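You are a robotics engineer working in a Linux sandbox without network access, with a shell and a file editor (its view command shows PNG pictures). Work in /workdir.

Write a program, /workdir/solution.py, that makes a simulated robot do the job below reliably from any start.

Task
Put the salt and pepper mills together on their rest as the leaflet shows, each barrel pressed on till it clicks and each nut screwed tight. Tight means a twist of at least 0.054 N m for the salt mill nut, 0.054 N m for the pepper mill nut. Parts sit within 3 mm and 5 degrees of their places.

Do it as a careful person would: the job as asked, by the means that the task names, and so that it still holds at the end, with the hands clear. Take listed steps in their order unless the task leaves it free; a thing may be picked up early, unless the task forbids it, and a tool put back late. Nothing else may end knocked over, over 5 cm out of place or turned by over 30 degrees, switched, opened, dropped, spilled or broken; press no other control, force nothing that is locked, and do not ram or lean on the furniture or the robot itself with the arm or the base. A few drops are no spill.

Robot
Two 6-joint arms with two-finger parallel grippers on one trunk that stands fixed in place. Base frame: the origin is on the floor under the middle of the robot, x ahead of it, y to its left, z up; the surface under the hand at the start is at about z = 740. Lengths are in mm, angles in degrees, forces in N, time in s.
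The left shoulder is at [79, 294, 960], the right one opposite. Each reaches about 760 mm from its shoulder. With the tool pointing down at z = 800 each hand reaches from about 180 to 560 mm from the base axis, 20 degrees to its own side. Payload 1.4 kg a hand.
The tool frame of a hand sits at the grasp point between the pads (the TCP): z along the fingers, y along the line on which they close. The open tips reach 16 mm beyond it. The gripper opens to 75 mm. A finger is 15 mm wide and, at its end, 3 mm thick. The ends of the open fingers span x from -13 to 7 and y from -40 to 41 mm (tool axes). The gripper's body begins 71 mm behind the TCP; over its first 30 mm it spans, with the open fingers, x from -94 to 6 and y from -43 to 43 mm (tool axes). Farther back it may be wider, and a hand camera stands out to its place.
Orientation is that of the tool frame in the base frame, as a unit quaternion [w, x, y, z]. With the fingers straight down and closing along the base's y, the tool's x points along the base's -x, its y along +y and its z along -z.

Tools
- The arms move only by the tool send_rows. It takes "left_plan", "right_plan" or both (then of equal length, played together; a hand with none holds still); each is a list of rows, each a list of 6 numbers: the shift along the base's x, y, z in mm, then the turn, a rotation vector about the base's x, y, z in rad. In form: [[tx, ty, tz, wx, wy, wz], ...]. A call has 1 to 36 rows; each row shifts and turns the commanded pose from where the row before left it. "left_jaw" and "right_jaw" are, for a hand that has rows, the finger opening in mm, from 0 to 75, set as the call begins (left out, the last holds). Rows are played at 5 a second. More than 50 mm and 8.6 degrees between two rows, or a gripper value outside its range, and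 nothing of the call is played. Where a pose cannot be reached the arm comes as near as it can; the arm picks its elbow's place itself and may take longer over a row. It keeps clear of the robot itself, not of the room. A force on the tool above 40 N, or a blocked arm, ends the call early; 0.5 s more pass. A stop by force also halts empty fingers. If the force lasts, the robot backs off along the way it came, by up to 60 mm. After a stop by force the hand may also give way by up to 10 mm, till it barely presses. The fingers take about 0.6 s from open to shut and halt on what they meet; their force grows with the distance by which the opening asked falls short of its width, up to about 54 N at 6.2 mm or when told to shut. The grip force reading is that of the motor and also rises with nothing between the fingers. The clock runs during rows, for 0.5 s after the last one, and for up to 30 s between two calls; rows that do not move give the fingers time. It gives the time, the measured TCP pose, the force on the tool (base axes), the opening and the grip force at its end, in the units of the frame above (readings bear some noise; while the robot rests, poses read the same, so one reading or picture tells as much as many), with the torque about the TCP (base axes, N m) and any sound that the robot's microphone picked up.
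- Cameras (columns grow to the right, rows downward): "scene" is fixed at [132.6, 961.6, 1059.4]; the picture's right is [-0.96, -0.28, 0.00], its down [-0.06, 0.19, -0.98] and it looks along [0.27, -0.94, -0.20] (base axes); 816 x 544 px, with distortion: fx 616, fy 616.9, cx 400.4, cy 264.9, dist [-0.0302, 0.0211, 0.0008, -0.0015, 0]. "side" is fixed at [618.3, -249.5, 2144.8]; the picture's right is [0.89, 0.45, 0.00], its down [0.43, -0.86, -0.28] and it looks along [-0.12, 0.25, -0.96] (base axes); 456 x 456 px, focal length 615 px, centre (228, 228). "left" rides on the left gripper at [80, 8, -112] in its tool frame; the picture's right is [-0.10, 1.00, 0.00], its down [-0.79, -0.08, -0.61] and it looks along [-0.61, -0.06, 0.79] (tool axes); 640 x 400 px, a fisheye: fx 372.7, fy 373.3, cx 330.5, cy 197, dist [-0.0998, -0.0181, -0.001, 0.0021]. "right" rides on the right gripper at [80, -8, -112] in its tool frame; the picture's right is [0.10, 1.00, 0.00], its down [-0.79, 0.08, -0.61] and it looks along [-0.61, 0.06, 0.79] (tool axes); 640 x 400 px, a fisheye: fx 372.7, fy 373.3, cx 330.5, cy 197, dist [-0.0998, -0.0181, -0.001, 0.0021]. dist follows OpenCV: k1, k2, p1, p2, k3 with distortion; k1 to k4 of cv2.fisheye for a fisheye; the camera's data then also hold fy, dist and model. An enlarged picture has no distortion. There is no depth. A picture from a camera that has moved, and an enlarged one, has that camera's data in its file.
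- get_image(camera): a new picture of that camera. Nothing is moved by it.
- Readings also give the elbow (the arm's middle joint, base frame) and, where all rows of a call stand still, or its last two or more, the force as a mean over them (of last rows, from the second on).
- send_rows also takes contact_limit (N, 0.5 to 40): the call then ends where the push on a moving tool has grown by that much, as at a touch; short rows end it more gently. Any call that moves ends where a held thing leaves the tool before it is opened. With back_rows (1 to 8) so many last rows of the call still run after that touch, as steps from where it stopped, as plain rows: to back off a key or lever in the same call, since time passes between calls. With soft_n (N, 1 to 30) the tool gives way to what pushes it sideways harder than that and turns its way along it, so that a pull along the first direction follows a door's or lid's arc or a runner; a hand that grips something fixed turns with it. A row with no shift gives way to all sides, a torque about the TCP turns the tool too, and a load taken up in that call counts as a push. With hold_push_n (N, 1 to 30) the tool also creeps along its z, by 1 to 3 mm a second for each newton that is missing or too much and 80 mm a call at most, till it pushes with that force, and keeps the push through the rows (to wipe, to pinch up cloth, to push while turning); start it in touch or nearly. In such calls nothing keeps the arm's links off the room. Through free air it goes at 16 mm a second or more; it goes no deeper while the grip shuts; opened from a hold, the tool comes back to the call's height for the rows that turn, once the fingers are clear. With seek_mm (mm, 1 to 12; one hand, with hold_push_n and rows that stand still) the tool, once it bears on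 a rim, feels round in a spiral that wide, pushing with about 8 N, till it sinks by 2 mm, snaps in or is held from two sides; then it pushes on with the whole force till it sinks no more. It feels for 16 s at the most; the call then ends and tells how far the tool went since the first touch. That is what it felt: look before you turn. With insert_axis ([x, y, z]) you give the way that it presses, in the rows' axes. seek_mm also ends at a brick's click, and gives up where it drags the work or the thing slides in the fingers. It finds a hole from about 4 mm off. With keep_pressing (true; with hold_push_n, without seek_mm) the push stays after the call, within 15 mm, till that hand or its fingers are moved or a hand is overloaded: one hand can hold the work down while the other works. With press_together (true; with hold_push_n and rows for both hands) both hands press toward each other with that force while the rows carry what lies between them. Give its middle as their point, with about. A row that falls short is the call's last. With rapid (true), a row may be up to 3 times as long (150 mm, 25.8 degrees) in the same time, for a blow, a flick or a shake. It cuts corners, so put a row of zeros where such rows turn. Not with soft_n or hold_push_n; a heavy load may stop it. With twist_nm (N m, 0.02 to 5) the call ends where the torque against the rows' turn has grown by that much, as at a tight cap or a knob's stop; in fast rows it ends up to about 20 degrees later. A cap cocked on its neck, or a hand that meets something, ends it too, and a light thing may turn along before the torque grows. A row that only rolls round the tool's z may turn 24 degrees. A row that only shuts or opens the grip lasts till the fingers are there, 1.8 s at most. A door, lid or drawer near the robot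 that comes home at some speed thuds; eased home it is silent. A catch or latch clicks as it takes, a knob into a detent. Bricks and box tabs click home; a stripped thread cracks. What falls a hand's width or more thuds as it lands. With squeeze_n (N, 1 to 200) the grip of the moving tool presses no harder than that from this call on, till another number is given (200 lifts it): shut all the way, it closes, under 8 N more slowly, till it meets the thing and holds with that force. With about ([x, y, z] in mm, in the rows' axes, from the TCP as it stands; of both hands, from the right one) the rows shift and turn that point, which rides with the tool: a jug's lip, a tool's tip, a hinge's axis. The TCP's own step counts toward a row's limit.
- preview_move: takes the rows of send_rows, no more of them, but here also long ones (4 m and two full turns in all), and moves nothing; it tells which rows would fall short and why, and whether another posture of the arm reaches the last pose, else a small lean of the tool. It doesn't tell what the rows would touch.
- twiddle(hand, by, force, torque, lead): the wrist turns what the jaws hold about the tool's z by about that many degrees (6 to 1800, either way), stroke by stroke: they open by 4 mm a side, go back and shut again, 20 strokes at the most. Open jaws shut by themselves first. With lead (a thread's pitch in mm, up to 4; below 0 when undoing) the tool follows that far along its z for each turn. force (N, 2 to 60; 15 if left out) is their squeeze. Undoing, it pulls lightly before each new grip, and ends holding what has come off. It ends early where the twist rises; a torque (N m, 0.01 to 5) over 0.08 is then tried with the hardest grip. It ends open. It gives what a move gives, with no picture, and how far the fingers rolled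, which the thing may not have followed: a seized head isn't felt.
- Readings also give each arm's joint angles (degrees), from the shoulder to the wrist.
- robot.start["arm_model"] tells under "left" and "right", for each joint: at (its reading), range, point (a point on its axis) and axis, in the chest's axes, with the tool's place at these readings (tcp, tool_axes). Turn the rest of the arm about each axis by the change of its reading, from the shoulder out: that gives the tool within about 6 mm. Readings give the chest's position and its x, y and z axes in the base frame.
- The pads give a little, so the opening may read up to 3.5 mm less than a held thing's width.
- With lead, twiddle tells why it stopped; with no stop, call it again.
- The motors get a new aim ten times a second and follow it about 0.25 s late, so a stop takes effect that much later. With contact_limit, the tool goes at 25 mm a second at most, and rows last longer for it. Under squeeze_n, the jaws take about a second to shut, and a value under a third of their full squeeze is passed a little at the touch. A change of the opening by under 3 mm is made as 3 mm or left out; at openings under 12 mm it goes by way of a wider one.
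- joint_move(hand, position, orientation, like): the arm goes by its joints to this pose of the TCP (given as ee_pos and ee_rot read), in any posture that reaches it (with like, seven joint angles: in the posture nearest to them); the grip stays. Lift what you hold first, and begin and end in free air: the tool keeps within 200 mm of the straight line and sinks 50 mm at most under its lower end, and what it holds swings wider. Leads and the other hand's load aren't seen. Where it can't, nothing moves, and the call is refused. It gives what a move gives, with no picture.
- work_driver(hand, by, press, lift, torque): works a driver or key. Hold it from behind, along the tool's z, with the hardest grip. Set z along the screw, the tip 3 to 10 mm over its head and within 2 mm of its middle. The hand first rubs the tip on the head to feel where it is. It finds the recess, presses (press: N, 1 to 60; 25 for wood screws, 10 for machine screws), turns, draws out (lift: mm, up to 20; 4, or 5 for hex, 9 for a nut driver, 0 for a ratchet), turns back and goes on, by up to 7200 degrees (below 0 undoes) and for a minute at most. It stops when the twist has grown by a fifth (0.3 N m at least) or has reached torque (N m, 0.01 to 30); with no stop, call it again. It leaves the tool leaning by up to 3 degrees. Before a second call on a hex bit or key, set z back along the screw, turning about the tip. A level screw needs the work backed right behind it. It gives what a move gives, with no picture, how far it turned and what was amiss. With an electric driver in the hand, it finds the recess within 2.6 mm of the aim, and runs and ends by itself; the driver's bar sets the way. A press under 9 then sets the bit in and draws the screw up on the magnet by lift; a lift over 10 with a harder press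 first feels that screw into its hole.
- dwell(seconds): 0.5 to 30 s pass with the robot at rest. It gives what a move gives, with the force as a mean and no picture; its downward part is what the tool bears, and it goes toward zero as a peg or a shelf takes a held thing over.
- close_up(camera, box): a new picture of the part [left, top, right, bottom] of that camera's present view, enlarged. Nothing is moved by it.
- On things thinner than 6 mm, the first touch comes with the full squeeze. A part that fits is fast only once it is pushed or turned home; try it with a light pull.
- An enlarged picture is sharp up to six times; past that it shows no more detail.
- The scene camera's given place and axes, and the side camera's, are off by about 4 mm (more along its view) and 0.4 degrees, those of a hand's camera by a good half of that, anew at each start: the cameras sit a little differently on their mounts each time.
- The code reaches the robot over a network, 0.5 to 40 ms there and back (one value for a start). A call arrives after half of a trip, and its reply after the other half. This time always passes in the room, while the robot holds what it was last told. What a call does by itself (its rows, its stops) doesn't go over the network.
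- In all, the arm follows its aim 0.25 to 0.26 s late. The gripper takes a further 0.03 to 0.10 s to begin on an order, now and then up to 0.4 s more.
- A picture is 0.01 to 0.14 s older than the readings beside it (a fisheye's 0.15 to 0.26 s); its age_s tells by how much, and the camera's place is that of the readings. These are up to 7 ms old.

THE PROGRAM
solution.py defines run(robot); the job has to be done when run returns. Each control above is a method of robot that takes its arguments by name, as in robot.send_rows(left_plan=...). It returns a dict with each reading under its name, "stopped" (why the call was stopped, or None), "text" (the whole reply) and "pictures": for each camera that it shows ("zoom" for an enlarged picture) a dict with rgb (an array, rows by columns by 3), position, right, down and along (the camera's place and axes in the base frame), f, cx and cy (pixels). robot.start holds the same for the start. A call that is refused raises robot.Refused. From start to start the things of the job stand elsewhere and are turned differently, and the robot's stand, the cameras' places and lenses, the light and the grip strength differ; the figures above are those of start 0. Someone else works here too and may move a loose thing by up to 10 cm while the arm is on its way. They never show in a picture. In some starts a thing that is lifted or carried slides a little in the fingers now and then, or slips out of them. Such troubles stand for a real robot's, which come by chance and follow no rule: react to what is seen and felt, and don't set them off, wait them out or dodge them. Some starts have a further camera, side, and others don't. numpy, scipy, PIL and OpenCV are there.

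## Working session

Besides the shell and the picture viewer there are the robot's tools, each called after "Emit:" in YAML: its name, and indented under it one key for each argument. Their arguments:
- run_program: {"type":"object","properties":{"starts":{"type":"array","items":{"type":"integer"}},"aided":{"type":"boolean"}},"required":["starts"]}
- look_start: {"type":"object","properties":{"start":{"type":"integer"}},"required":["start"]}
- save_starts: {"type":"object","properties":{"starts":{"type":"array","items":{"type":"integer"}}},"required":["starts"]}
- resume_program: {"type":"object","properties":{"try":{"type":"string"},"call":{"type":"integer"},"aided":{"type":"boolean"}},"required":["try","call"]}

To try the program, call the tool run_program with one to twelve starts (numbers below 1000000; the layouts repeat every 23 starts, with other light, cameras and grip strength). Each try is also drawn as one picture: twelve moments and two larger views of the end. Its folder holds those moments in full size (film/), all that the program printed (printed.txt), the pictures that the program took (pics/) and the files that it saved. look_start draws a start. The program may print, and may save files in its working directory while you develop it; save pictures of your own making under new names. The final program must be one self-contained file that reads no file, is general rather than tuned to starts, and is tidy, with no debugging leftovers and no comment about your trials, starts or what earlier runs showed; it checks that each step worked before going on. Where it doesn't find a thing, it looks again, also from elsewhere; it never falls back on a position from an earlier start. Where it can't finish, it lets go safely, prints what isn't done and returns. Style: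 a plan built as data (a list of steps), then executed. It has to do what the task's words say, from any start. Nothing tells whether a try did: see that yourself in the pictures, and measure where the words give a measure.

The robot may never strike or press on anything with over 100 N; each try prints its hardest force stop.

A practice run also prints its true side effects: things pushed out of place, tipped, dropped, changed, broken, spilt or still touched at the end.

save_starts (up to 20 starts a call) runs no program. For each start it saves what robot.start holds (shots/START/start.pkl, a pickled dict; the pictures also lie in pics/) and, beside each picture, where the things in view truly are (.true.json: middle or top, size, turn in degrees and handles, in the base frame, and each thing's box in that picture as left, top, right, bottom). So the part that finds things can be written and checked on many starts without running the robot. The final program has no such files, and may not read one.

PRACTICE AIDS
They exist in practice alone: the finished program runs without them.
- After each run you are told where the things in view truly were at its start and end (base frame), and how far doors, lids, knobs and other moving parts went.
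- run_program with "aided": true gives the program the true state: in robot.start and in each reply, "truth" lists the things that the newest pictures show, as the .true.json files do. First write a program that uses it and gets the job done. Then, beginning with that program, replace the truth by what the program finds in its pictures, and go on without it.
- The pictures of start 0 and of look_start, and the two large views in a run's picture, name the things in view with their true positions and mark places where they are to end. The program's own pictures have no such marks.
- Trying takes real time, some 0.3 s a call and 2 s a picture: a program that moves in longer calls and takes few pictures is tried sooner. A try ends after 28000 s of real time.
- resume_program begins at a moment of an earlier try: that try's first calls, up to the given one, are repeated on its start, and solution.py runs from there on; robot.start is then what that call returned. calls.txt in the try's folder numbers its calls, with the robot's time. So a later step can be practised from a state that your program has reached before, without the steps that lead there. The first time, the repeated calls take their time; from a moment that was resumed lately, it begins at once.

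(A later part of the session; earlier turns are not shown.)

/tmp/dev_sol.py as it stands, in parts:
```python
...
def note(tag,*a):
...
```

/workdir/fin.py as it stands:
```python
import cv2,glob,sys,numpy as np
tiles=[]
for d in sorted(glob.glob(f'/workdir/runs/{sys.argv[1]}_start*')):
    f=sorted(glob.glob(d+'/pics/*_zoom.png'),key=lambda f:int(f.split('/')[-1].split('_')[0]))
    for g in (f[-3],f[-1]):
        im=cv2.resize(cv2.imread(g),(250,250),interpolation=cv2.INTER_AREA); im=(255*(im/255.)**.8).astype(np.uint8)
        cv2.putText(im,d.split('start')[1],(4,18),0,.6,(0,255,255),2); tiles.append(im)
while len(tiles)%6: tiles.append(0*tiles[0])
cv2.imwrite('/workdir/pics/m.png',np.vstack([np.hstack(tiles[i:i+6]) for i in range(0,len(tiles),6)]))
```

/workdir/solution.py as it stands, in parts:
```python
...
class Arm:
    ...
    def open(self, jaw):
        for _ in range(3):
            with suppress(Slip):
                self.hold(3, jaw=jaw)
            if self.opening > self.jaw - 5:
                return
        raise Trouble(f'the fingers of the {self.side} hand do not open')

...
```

Emit:
run_program:
  starts: [275,295,298,277,280,289,281]
  aided: false

```text
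start 275: the program ran to its end; ended at 2227 s after 1460 calls; force stops 0; side effects: none; picture: runs/038_start275/film.png
truly, at the start (base frame, mm): mill rest middle [457.0, 87.0, 750.0], turned 177.0 degrees; salt mill foot middle [388.0, -114.0, 754.0], turned -35.0 degrees; salt mill shaft middle [673.0, -200.0, 828.0], turned -60.0 degrees; salt burr ring middle [694.0, 365.0, 751.0], turned 110.0 degrees; spacer sleeve middle [557.0, 388.0, 751.0], turned -156.0 degrees; guide collar middle [530.0, -180.0, 749.0], turned 115.0 degrees; salt mill head middle [600.0, -28.0, 758.0], turned -42.0 degrees; pepper mill foot middle [486.0, 321.0, 754.0], turned -70.0 degrees; pepper mill shaft middle [640.0, -145.0, 828.0], turned -35.0 degrees; pepper burr ring middle [503.0, -331.0, 751.0], turned -52.0 degrees; spacer sleeve middle [611.0, 39.0, 751.0], turned 166.0 degrees; guide collar middle [627.0, 94.0, 749.0], turned -33.0 degrees; pepper mill head middle [439.0, 230.0, 758.0], turned -165.0 degrees; salt mill barrel middle [618.0, 226.0, 766.0], turned -151.0 degrees; salt mill nut middle [410.0, -259.0, 749.0], turned 34.0 degrees; pepper mill barrel middle [495.0, -60.0, 766.0], turned -148.0 degrees
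truly, at the end (base frame, mm): mill rest middle [457.0, 87.0, 750.0], turned 177.0 degrees; salt mill foot middle [506.0, 73.0, 767.0], turned -33.0 degrees; salt mill shaft middle [507.0, 73.0, 829.0], turned 123.0 degrees; salt burr ring middle [507.0, 74.0, 780.0], turned -32.0 degrees; spacer sleeve middle [507.0, 73.0, 792.0], turned -35.0 degrees; guide collar middle [406.0, 80.0, 860.0], turned 149.0 degrees; salt mill head middle [507.0, 73.0, 878.0], turned 129.0 degrees; pepper mill foot middle [407.0, 80.0, 767.0], turned -41.0 degrees; pepper mill shaft middle [407.0, 80.0, 829.0], turned -147.0 degrees; pepper burr ring middle [407.0, 80.0, 780.0], turned 139.0 degrees; spacer sleeve middle [406.0, 79.0, 792.0], turned 77.0 degrees; guide collar middle [507.0, 73.0, 859.0], turned -33.0 degrees; pepper mill head middle [407.0, 80.0, 878.0], turned 40.0 degrees; salt mill barrel middle [506.0, 73.0, 815.0], turned 70.0 degrees; salt mill nut middle [507.0, 73.0, 906.0], turned -73.0 degrees; pepper mill barrel middle [407.0, 80.0, 815.0], turned 160.0 degrees
The salt mill's nut has taken a twist of 0.19 N m.
The pepper mill's nut has taken a twist of 0.20 N m.
Both mills are put together.

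start 295: the program ran to its end; ended at 2584 s after 1650 calls; force stops 0; side effects: none; picture: runs/038_start295/film.png
truly, at the start (base frame, mm): mill rest middle [535.0, 144.0, 750.0], turned -89.0 degrees; salt mill foot middle [309.0, -157.0, 754.0], turned 102.0 degrees; salt mill shaft middle [476.0, -153.0, 828.0], turned -108.0 degrees; salt burr ring middle [369.0, 223.0, 751.0], turned -3.0 degrees; spacer sleeve middle [623.0, 23.0, 751.0], turned -49.0 degrees; guide collar middle [566.0, -330.0, 749.0], turned 36.0 degrees; salt mill head middle [645.0, 93.0, 758.0], turned 98.0 degrees; pepper mill foot middle [533.0, 352.0, 754.0], turned -2.0 degrees; pepper mill shaft middle [497.0, -93.0, 828.0], turned -83.0 degrees; pepper burr ring middle [318.0, -67.0, 751.0], turned -52.0 degrees; spacer sleeve middle [304.0, 138.0, 751.0], turned -64.0 degrees; guide collar middle [502.0, -13.0, 749.0], turned -153.0 degrees; pepper mill head middle [298.0, 20.0, 758.0], turned 149.0 degrees; salt mill barrel middle [350.0, 317.0, 766.0], turned 5.0 degrees; salt mill nut middle [366.0, 5.0, 749.0], turned 76.0 degrees; pepper mill barrel middle [756.0, -187.0, 766.0], turned 78.0 degrees
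truly, at the end (base frame, mm): mill rest middle [535.0, 144.0, 750.0], turned -90.0 degrees; salt mill foot middle [545.0, 193.0, 767.0], turned 167.0 degrees; salt mill shaft middle [546.0, 193.0, 829.0], turned 128.0 degrees; salt burr ring middle [546.0, 193.0, 780.0], turned -13.0 degrees; spacer sleeve middle [547.0, 94.0, 792.0], turned 113.0 degrees; guide collar middle [546.0, 193.0, 859.0], turned 89.0 degrees; salt mill head middle [546.0, 193.0, 878.0], turned 44.0 degrees; pepper mill foot middle [546.0, 94.0, 767.0], turned -22.0 degrees; pepper mill shaft middle [547.0, 93.0, 829.0], turned 75.0 degrees; pepper burr ring middle [547.0, 94.0, 780.0], turned -22.0 degrees; spacer sleeve middle [546.0, 193.0, 792.0], turned -172.0 degrees; guide collar middle [547.0, 93.0, 860.0], turned -174.0 degrees; pepper mill head middle [547.0, 93.0, 878.0], turned -8.0 degrees; salt mill barrel middle [546.0, 193.0, 815.0], turned 168.0 degrees; salt mill nut middle [546.0, 193.0, 906.0], turned 6.0 degrees; pepper mill barrel middle [547.0, 94.0, 815.0], turned -144.0 degrees
moving aside head [642. 100. 758.]
Trying again to fit the salt mill's head, because the head is held up 23 mm above its seat.
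Trying again to fit the salt mill's head, because the head is held up 23 mm above its seat.
The salt mill's nut has taken a twist of 0.24 N m.
The pepper mill's nut has taken a twist of 0.22 N m.
Both mills are put together.

start 298: the program ran to its end; ended at 2052 s after 1281 calls; force stops 0; side effects: none; picture: runs/038_start298/film.png
truly, at the start (base frame, mm): mill rest middle [457.0, 87.0, 750.0], turned 177.0 degrees; salt mill foot middle [388.0, -114.0, 754.0], turned -35.0 degrees; salt mill shaft middle [673.0, -200.0, 828.0], turned -60.0 degrees; salt burr ring middle [694.0, 365.0, 751.0], turned 110.0 degrees; spacer sleeve middle [557.0, 388.0, 751.0], turned -156.0 degrees; guide collar middle [530.0, -180.0, 749.0], turned 115.0 degrees; salt mill head middle [600.0, -28.0, 758.0], turned -42.0 degrees; pepper mill foot middle [486.0, 321.0, 754.0], turned -70.0 degrees; pepper mill shaft middle [640.0, -145.0, 828.0], turned -35.0 degrees; pepper burr ring middle [503.0, -331.0, 751.0], turned -52.0 degrees; spacer sleeve middle [611.0, 39.0, 751.0], turned 166.0 degrees; guide collar middle [627.0, 94.0, 749.0], turned -33.0 degrees; pepper mill head middle [439.0, 230.0, 758.0], turned -165.0 degrees; salt mill barrel middle [618.0, 226.0, 766.0], turned -151.0 degrees; salt mill nut middle [410.0, -259.0, 749.0], turned 34.0 degrees; pepper mill barrel middle [495.0, -60.0, 766.0], turned -148.0 degrees
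truly, at the end (base frame, mm): mill rest middle [457.0, 87.0, 750.0], turned 177.0 degrees; salt mill foot middle [506.0, 73.0, 767.0], turned -35.0 degrees; salt mill shaft middle [507.0, 73.0, 829.0], turned 62.0 degrees; salt burr ring middle [506.0, 73.0, 780.0], turned 145.0 degrees; spacer sleeve middle [507.0, 74.0, 792.0], turned -81.0 degrees; guide collar middle [406.0, 80.0, 859.0], turned 146.0 degrees; salt mill head middle [507.0, 74.0, 878.0], turned 67.0 degrees; pepper mill foot middle [406.0, 80.0, 767.0], turned -44.0 degrees; pepper mill shaft middle [406.0, 80.0, 829.0], turned 131.0 degrees; pepper burr ring middle [406.0, 80.0, 780.0], turned 136.0 degrees; spacer sleeve middle [406.0, 80.0, 792.0], turned -15.0 degrees; guide collar middle [507.0, 73.0, 859.0], turned -46.0 degrees; pepper mill head middle [406.0, 80.0, 878.0], turned -43.0 degrees; salt mill barrel middle [506.0, 73.0, 815.0], turned 74.0 degrees; salt mill nut middle [507.0, 73.0, 906.0], turned -144.0 degrees; pepper mill barrel middle [406.0, 80.0, 815.0], turned 158.0 degrees
The salt mill's nut has taken a twist of 0.16 N m.
The pepper mill's nut has taken a twist of 0.21 N m.
Both mills are put together.

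start 277: the program ran to its end; ended at 2546 s after 1732 calls; force stops 0; side effects: none; picture: runs/038_start277/film.png
truly, at the start (base frame, mm): mill rest middle [537.0, 13.0, 750.0], turned -90.0 degrees; salt mill foot middle [354.0, -88.0, 754.0], turned 96.0 degrees; salt mill shaft middle [694.0, -93.0, 828.0], turned -82.0 degrees; salt burr ring middle [495.0, 266.0, 751.0], turned 22.0 degrees; spacer sleeve middle [399.0, 72.0, 751.0], turned -153.0 degrees; guide collar middle [434.0, -140.0, 749.0], turned 168.0 degrees; salt mill head middle [569.0, 255.0, 758.0], turned 171.0 degrees; pepper mill foot middle [358.0, 263.0, 754.0], turned -64.0 degrees; pepper mill shaft middle [685.0, -30.0, 828.0], turned -57.0 degrees; pepper burr ring middle [300.0, 14.0, 751.0], turned 72.0 degrees; spacer sleeve middle [451.0, 105.0, 751.0], turned -169.0 degrees; guide collar middle [422.0, 429.0, 749.0], turned 180.0 degrees; pepper mill head middle [452.0, 184.0, 758.0], turned 2.0 degrees; salt mill barrel middle [671.0, 353.0, 766.0], turned 42.0 degrees; salt mill nut middle [752.0, -172.0, 749.0], turned -174.0 degrees; pepper mill barrel middle [617.0, -223.0, 766.0], turned 110.0 degrees
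truly, at the end (base frame, mm): mill rest middle [537.0, 13.0, 750.0], turned -90.0 degrees; salt mill foot middle [547.0, 62.0, 767.0], turned 145.0 degrees; salt mill shaft middle [547.0, 62.0, 829.0], turned 161.0 degrees; salt burr ring middle [548.0, 62.0, 780.0], turned -35.0 degrees; spacer sleeve middle [548.0, -37.0, 792.0], turned 46.0 degrees; guide collar middle [547.0, -37.0, 860.0], turned 171.0 degrees; salt mill head middle [547.0, 62.0, 878.0], turned -14.0 degrees; pepper mill foot middle [547.0, -37.0, 767.0], turned -144.0 degrees; pepper mill shaft middle [548.0, -37.0, 829.0], turned 164.0 degrees; pepper burr ring middle [548.0, -37.0, 780.0], turned 36.0 degrees; spacer sleeve middle [547.0, 62.0, 792.0], turned 43.0 degrees; guide collar middle [547.0, 62.0, 859.0], turned 116.0 degrees; pepper mill head middle [548.0, -37.0, 878.0], turned 169.0 degrees; salt mill barrel middle [547.0, 62.0, 815.0], turned 104.0 degrees; salt mill nut middle [547.0, 62.0, 906.0], turned 114.0 degrees; pepper mill barrel middle [547.0, -37.0, 815.0], turned -135.0 degrees
Trying again to fit the pepper mill's foot, because the left arm was stopped: stopped in row 5 (left hand): the held thing left the tool; the commanded pose is now the measured one.
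Trying again to fit the salt mill's barrel, because the barrel is not where it should be.
The salt mill's nut has taken a twist of 0.27 N m.
The pepper mill's nut has taken a twist of 0.22 N m.
Both mills are put together.

start 280: the program ran to its end; ended at 2217 s after 1423 calls; force stops 0; side effects: none; picture: runs/038_start280/film.png
truly, at the start (base frame, mm): mill rest middle [480.0, -70.0, 750.0], turned -90.0 degrees; salt mill foot middle [415.0, -300.0, 754.0], turned -15.0 degrees; salt mill shaft middle [542.0, -333.0, 828.0], turned -105.0 degrees; salt burr ring middle [627.0, 162.0, 751.0], turned -76.0 degrees; spacer sleeve middle [366.0, -32.0, 751.0], turned 162.0 degrees; guide collar middle [678.0, -252.0, 749.0], turned 5.0 degrees; salt mill head middle [381.0, 87.0, 758.0], turned 4.0 degrees; pepper mill foot middle [545.0, 171.0, 754.0], turned 91.0 degrees; pepper mill shaft middle [559.0, -271.0, 828.0], turned -80.0 degrees; pepper burr ring middle [310.0, -109.0, 751.0], turned -44.0 degrees; spacer sleeve middle [406.0, -199.0, 751.0], turned 79.0 degrees; guide collar middle [515.0, 89.0, 749.0], turned 27.0 degrees; pepper mill head middle [442.0, 198.0, 758.0], turned -40.0 degrees; salt mill barrel middle [627.0, 44.0, 766.0], turned 136.0 degrees; salt mill nut middle [428.0, -411.0, 749.0], turned -2.0 degrees; pepper mill barrel middle [598.0, -206.0, 766.0], turned -102.0 degrees
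truly, at the end (base frame, mm): mill rest middle [480.0, -70.0, 750.0], turned -90.0 degrees; salt mill foot middle [490.0, -21.0, 767.0], turned 26.0 degrees; salt mill shaft middle [490.0, -21.0, 829.0], turned 79.0 degrees; salt burr ring middle [490.0, -21.0, 780.0], turned 26.0 degrees; spacer sleeve middle [491.0, -119.0, 792.0], turned 8.0 degrees; guide collar middle [490.0, -21.0, 859.0], turned 14.0 degrees; salt mill head middle [490.0, -21.0, 878.0], turned 85.0 degrees; pepper mill foot middle [491.0, -120.0, 767.0], turned 27.0 degrees; pepper mill shaft middle [491.0, -120.0, 829.0], turned 150.0 degrees; pepper burr ring middle [491.0, -119.0, 780.0], turned 27.0 degrees; spacer sleeve middle [490.0, -21.0, 792.0], turned -132.0 degrees; guide collar middle [491.0, -119.0, 859.0], turned 16.0 degrees; pepper mill head middle [491.0, -120.0, 878.0], turned 156.0 degrees; salt mill barrel middle [490.0, -21.0, 815.0], turned 146.0 degrees; salt mill nut middle [490.0, -21.0, 906.0], turned -151.0 degrees; pepper mill barrel middle [490.0, -119.0, 815.0], turned -101.0 degrees
Trying again to fit the pepper mill's ring, because the right arm was stopped: stopped in row 7 (right hand): the held thing left the tool; the commanded pose is now the measured one.
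Trying again to fit the salt mill's barrel, because the barrel is not where it should be.
The salt mill's nut has taken a twist of 0.21 N m.
The pepper mill's nut has taken a twist of 0.16 N m.
Both mills are put together.

start 289: the program ran to its end; ended at 2240 s after 1430 calls; force stops 0; side effects: none; picture: runs/038_start289/film.png
truly, at the start (base frame, mm): mill rest middle [490.0, -82.0, 750.0], turned -91.0 degrees; salt mill foot middle [371.0, -242.0, 754.0], turned 26.0 degrees; salt mill shaft middle [530.0, -320.0, 828.0], turned -114.0 degrees; salt burr ring middle [576.0, 279.0, 751.0], turned -75.0 degrees; spacer sleeve middle [525.0, 101.0, 751.0], turned 43.0 degrees; guide collar middle [374.0, -92.0, 749.0], turned -97.0 degrees; salt mill head middle [376.0, 34.0, 758.0], turned 60.0 degrees; pepper mill foot middle [269.0, 170.0, 754.0], turned -2.0 degrees; pepper mill shaft middle [556.0, -262.0, 828.0], turned -89.0 degrees; pepper burr ring middle [473.0, -457.0, 751.0], turned 24.0 degrees; spacer sleeve middle [462.0, 144.0, 751.0], turned -143.0 degrees; guide collar middle [471.0, 250.0, 749.0], turned 144.0 degrees; pepper mill head middle [604.0, -25.0, 758.0], turned 82.0 degrees; salt mill barrel middle [574.0, 173.0, 766.0], turned 99.0 degrees; salt mill nut middle [435.0, -353.0, 749.0], turned 145.0 degrees; pepper mill barrel middle [622.0, -124.0, 766.0], turned -163.0 degrees
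truly, at the end (base frame, mm): mill rest middle [490.0, -82.0, 750.0], turned -91.0 degrees; salt mill foot middle [501.0, -32.0, 767.0], turned 28.0 degrees; salt mill shaft middle [501.0, -33.0, 829.0], turned 125.0 degrees; salt burr ring middle [502.0, -33.0, 780.0], turned -152.0 degrees; spacer sleeve middle [501.0, -33.0, 792.0], turned -157.0 degrees; guide collar middle [501.0, -33.0, 859.0], turned -106.0 degrees; salt mill head middle [501.0, -33.0, 878.0], turned -141.0 degrees; pepper mill foot middle [500.0, -132.0, 767.0], turned 8.0 degrees; pepper mill shaft middle [499.0, -132.0, 829.0], turned 115.0 degrees; pepper burr ring middle [500.0, -132.0, 780.0], turned 8.0 degrees; spacer sleeve middle [500.0, -132.0, 792.0], turned 7.0 degrees; guide collar middle [500.0, -132.0, 859.0], turned 99.0 degrees; pepper mill head middle [499.0, -132.0, 878.0], turned -148.0 degrees; salt mill barrel middle [501.0, -33.0, 815.0], turned 138.0 degrees; salt mill nut middle [501.0, -33.0, 906.0], turned 50.0 degrees; pepper mill barrel middle [499.0, -132.0, 815.0], turned -81.0 degrees
The salt mill's nut has taken a twist of 0.18 N m.
The pepper mill's nut has taken a twist of 0.17 N m.
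Both mills are put together.

start 281: the program ran to its end; ended at 2318 s after 1394 calls; force stops 0; side effects: none; picture: runs/038_start281/film.png
truly, at the start (base frame, mm): mill rest middle [477.0, 87.0, 750.0], turned -90.0 degrees; salt mill foot middle [459.0, -149.0, 754.0], turned -108.0 degrees; salt mill shaft middle [591.0, -101.0, 828.0], turned -87.0 degrees; salt burr ring middle [459.0, 308.0, 751.0], turned 171.0 degrees; spacer sleeve middle [336.0, 41.0, 751.0], turned -69.0 degrees; guide collar middle [448.0, -297.0, 749.0], turned -12.0 degrees; salt mill head middle [365.0, 201.0, 758.0], turned -67.0 degrees; pepper mill foot middle [554.0, 414.0, 754.0], turned -43.0 degrees; pepper mill shaft middle [588.0, -37.0, 828.0], turned -62.0 degrees; pepper burr ring middle [339.0, 92.0, 751.0], turned -84.0 degrees; spacer sleeve middle [592.0, -205.0, 751.0], turned 21.0 degrees; guide collar middle [343.0, 396.0, 749.0], turned 28.0 degrees; pepper mill head middle [615.0, 95.0, 758.0], turned -92.0 degrees; salt mill barrel middle [545.0, 307.0, 766.0], turned 101.0 degrees; salt mill nut middle [390.0, -202.0, 749.0], turned 161.0 degrees; pepper mill barrel middle [733.0, -145.0, 766.0], turned 38.0 degrees
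truly, at the end (base frame, mm): mill rest middle [477.0, 87.0, 750.0], turned -90.0 degrees; salt mill foot middle [488.0, 137.0, 767.0], turned -30.0 degrees; salt mill shaft middle [487.0, 136.0, 829.0], turned -109.0 degrees; salt burr ring middle [488.0, 137.0, 780.0], turned 150.0 degrees; spacer sleeve middle [488.0, 37.0, 792.0], turned 157.0 degrees; guide collar middle [487.0, 37.0, 860.0], turned 28.0 degrees; salt mill head middle [487.0, 136.0, 878.0], turned -103.0 degrees; pepper mill foot middle [488.0, 37.0, 767.0], turned -40.0 degrees; pepper mill shaft middle [488.0, 37.0, 829.0], turned -162.0 degrees; pepper burr ring middle [488.0, 37.0, 780.0], turned -40.0 degrees; spacer sleeve middle [487.0, 137.0, 792.0], turned -10.0 degrees; guide collar middle [487.0, 136.0, 859.0], turned -32.0 degrees; pepper mill head middle [487.0, 37.0, 878.0], turned -157.0 degrees; salt mill barrel middle [487.0, 137.0, 815.0], turned 160.0 degrees; salt mill nut middle [487.0, 136.0, 906.0], turned 171.0 degrees; pepper mill barrel middle [487.0, 37.0, 815.0], turned -150.0 degrees
Trying again to fit the pepper mill's barrel, because the right arm was stopped: stopped in row 2 (right hand): the held thing left the tool; the commanded pose is now the measured one.
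Trying again to fit the pepper mill's barrel, because the left arm was stopped: stopped in row 7 (left hand): the held thing left the tool; the commanded pose is now the measured one.
The salt mill's nut has taken a twist of 0.18 N m.
The pepper mill's nut has taken a twist of 0.16 N m.
Both mills are put together.
```

```bash
cd /workdir && head -c $(stat -c %s final_038.py) runs/038_start281/solution.py | cmp - final_038.py && cp final_038.py solution.py && python3 -m py_compile solution.py && echo restored; grep -c "Guard\|note(\|open(.*'[rw]\|practice" solution.py; tail -n 12 solution.py; python3 fin.py 037; cp pics/m.png pics/m037.png; python3 fin.py 038; grep -il "thud" runs/03[78]*/printed.txt runs/03[78]*/calls.txt
```

```text
restored
0


def run(robot):
    job = Job(robot)
    reason = job.work(PLAN)
    if not reason:
        print('Both mills are put together.')
        return
    undone = job.undone(PLAN[:-1])
    job.scene.lost.clear()
    job.work(PLAN[-1:])
    print(f'Stopped because {reason}. Not done:', '; '.join(step.words for step in undone + job.undone(PLAN[-1:])))
```

View /workdir/pics/m.png

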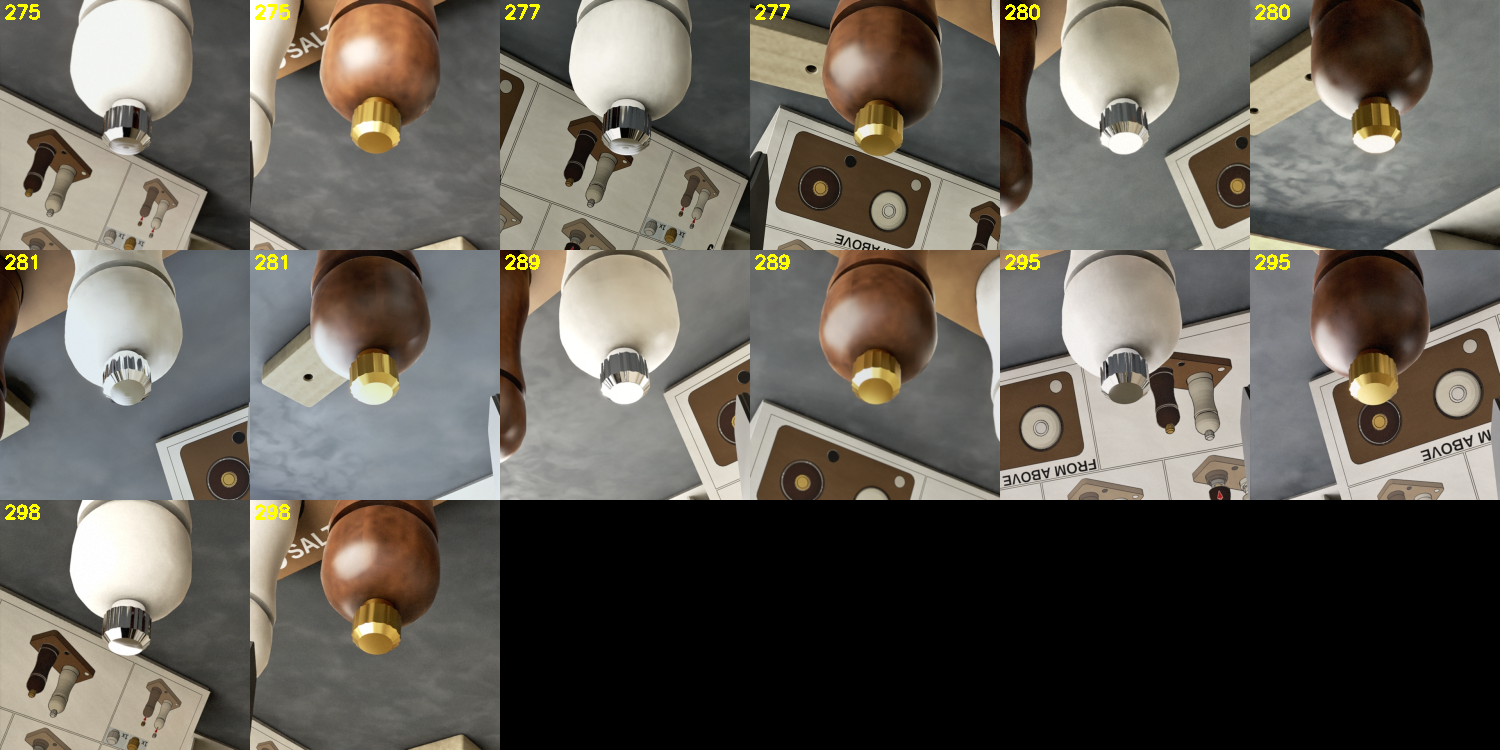

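View /workdir/pics/m037.png

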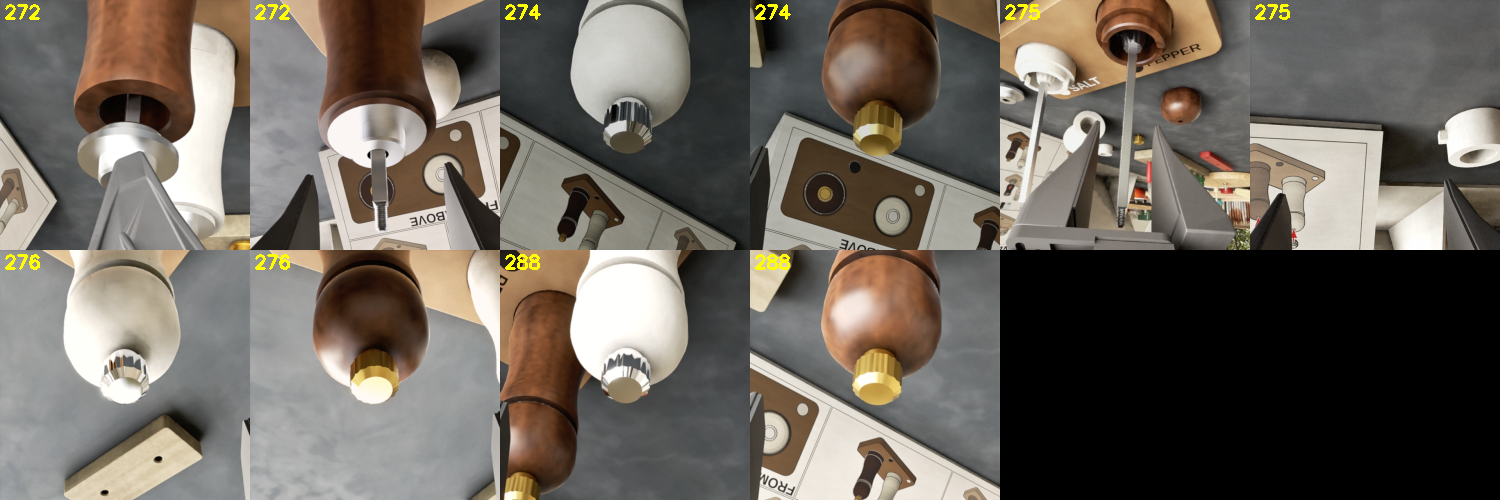

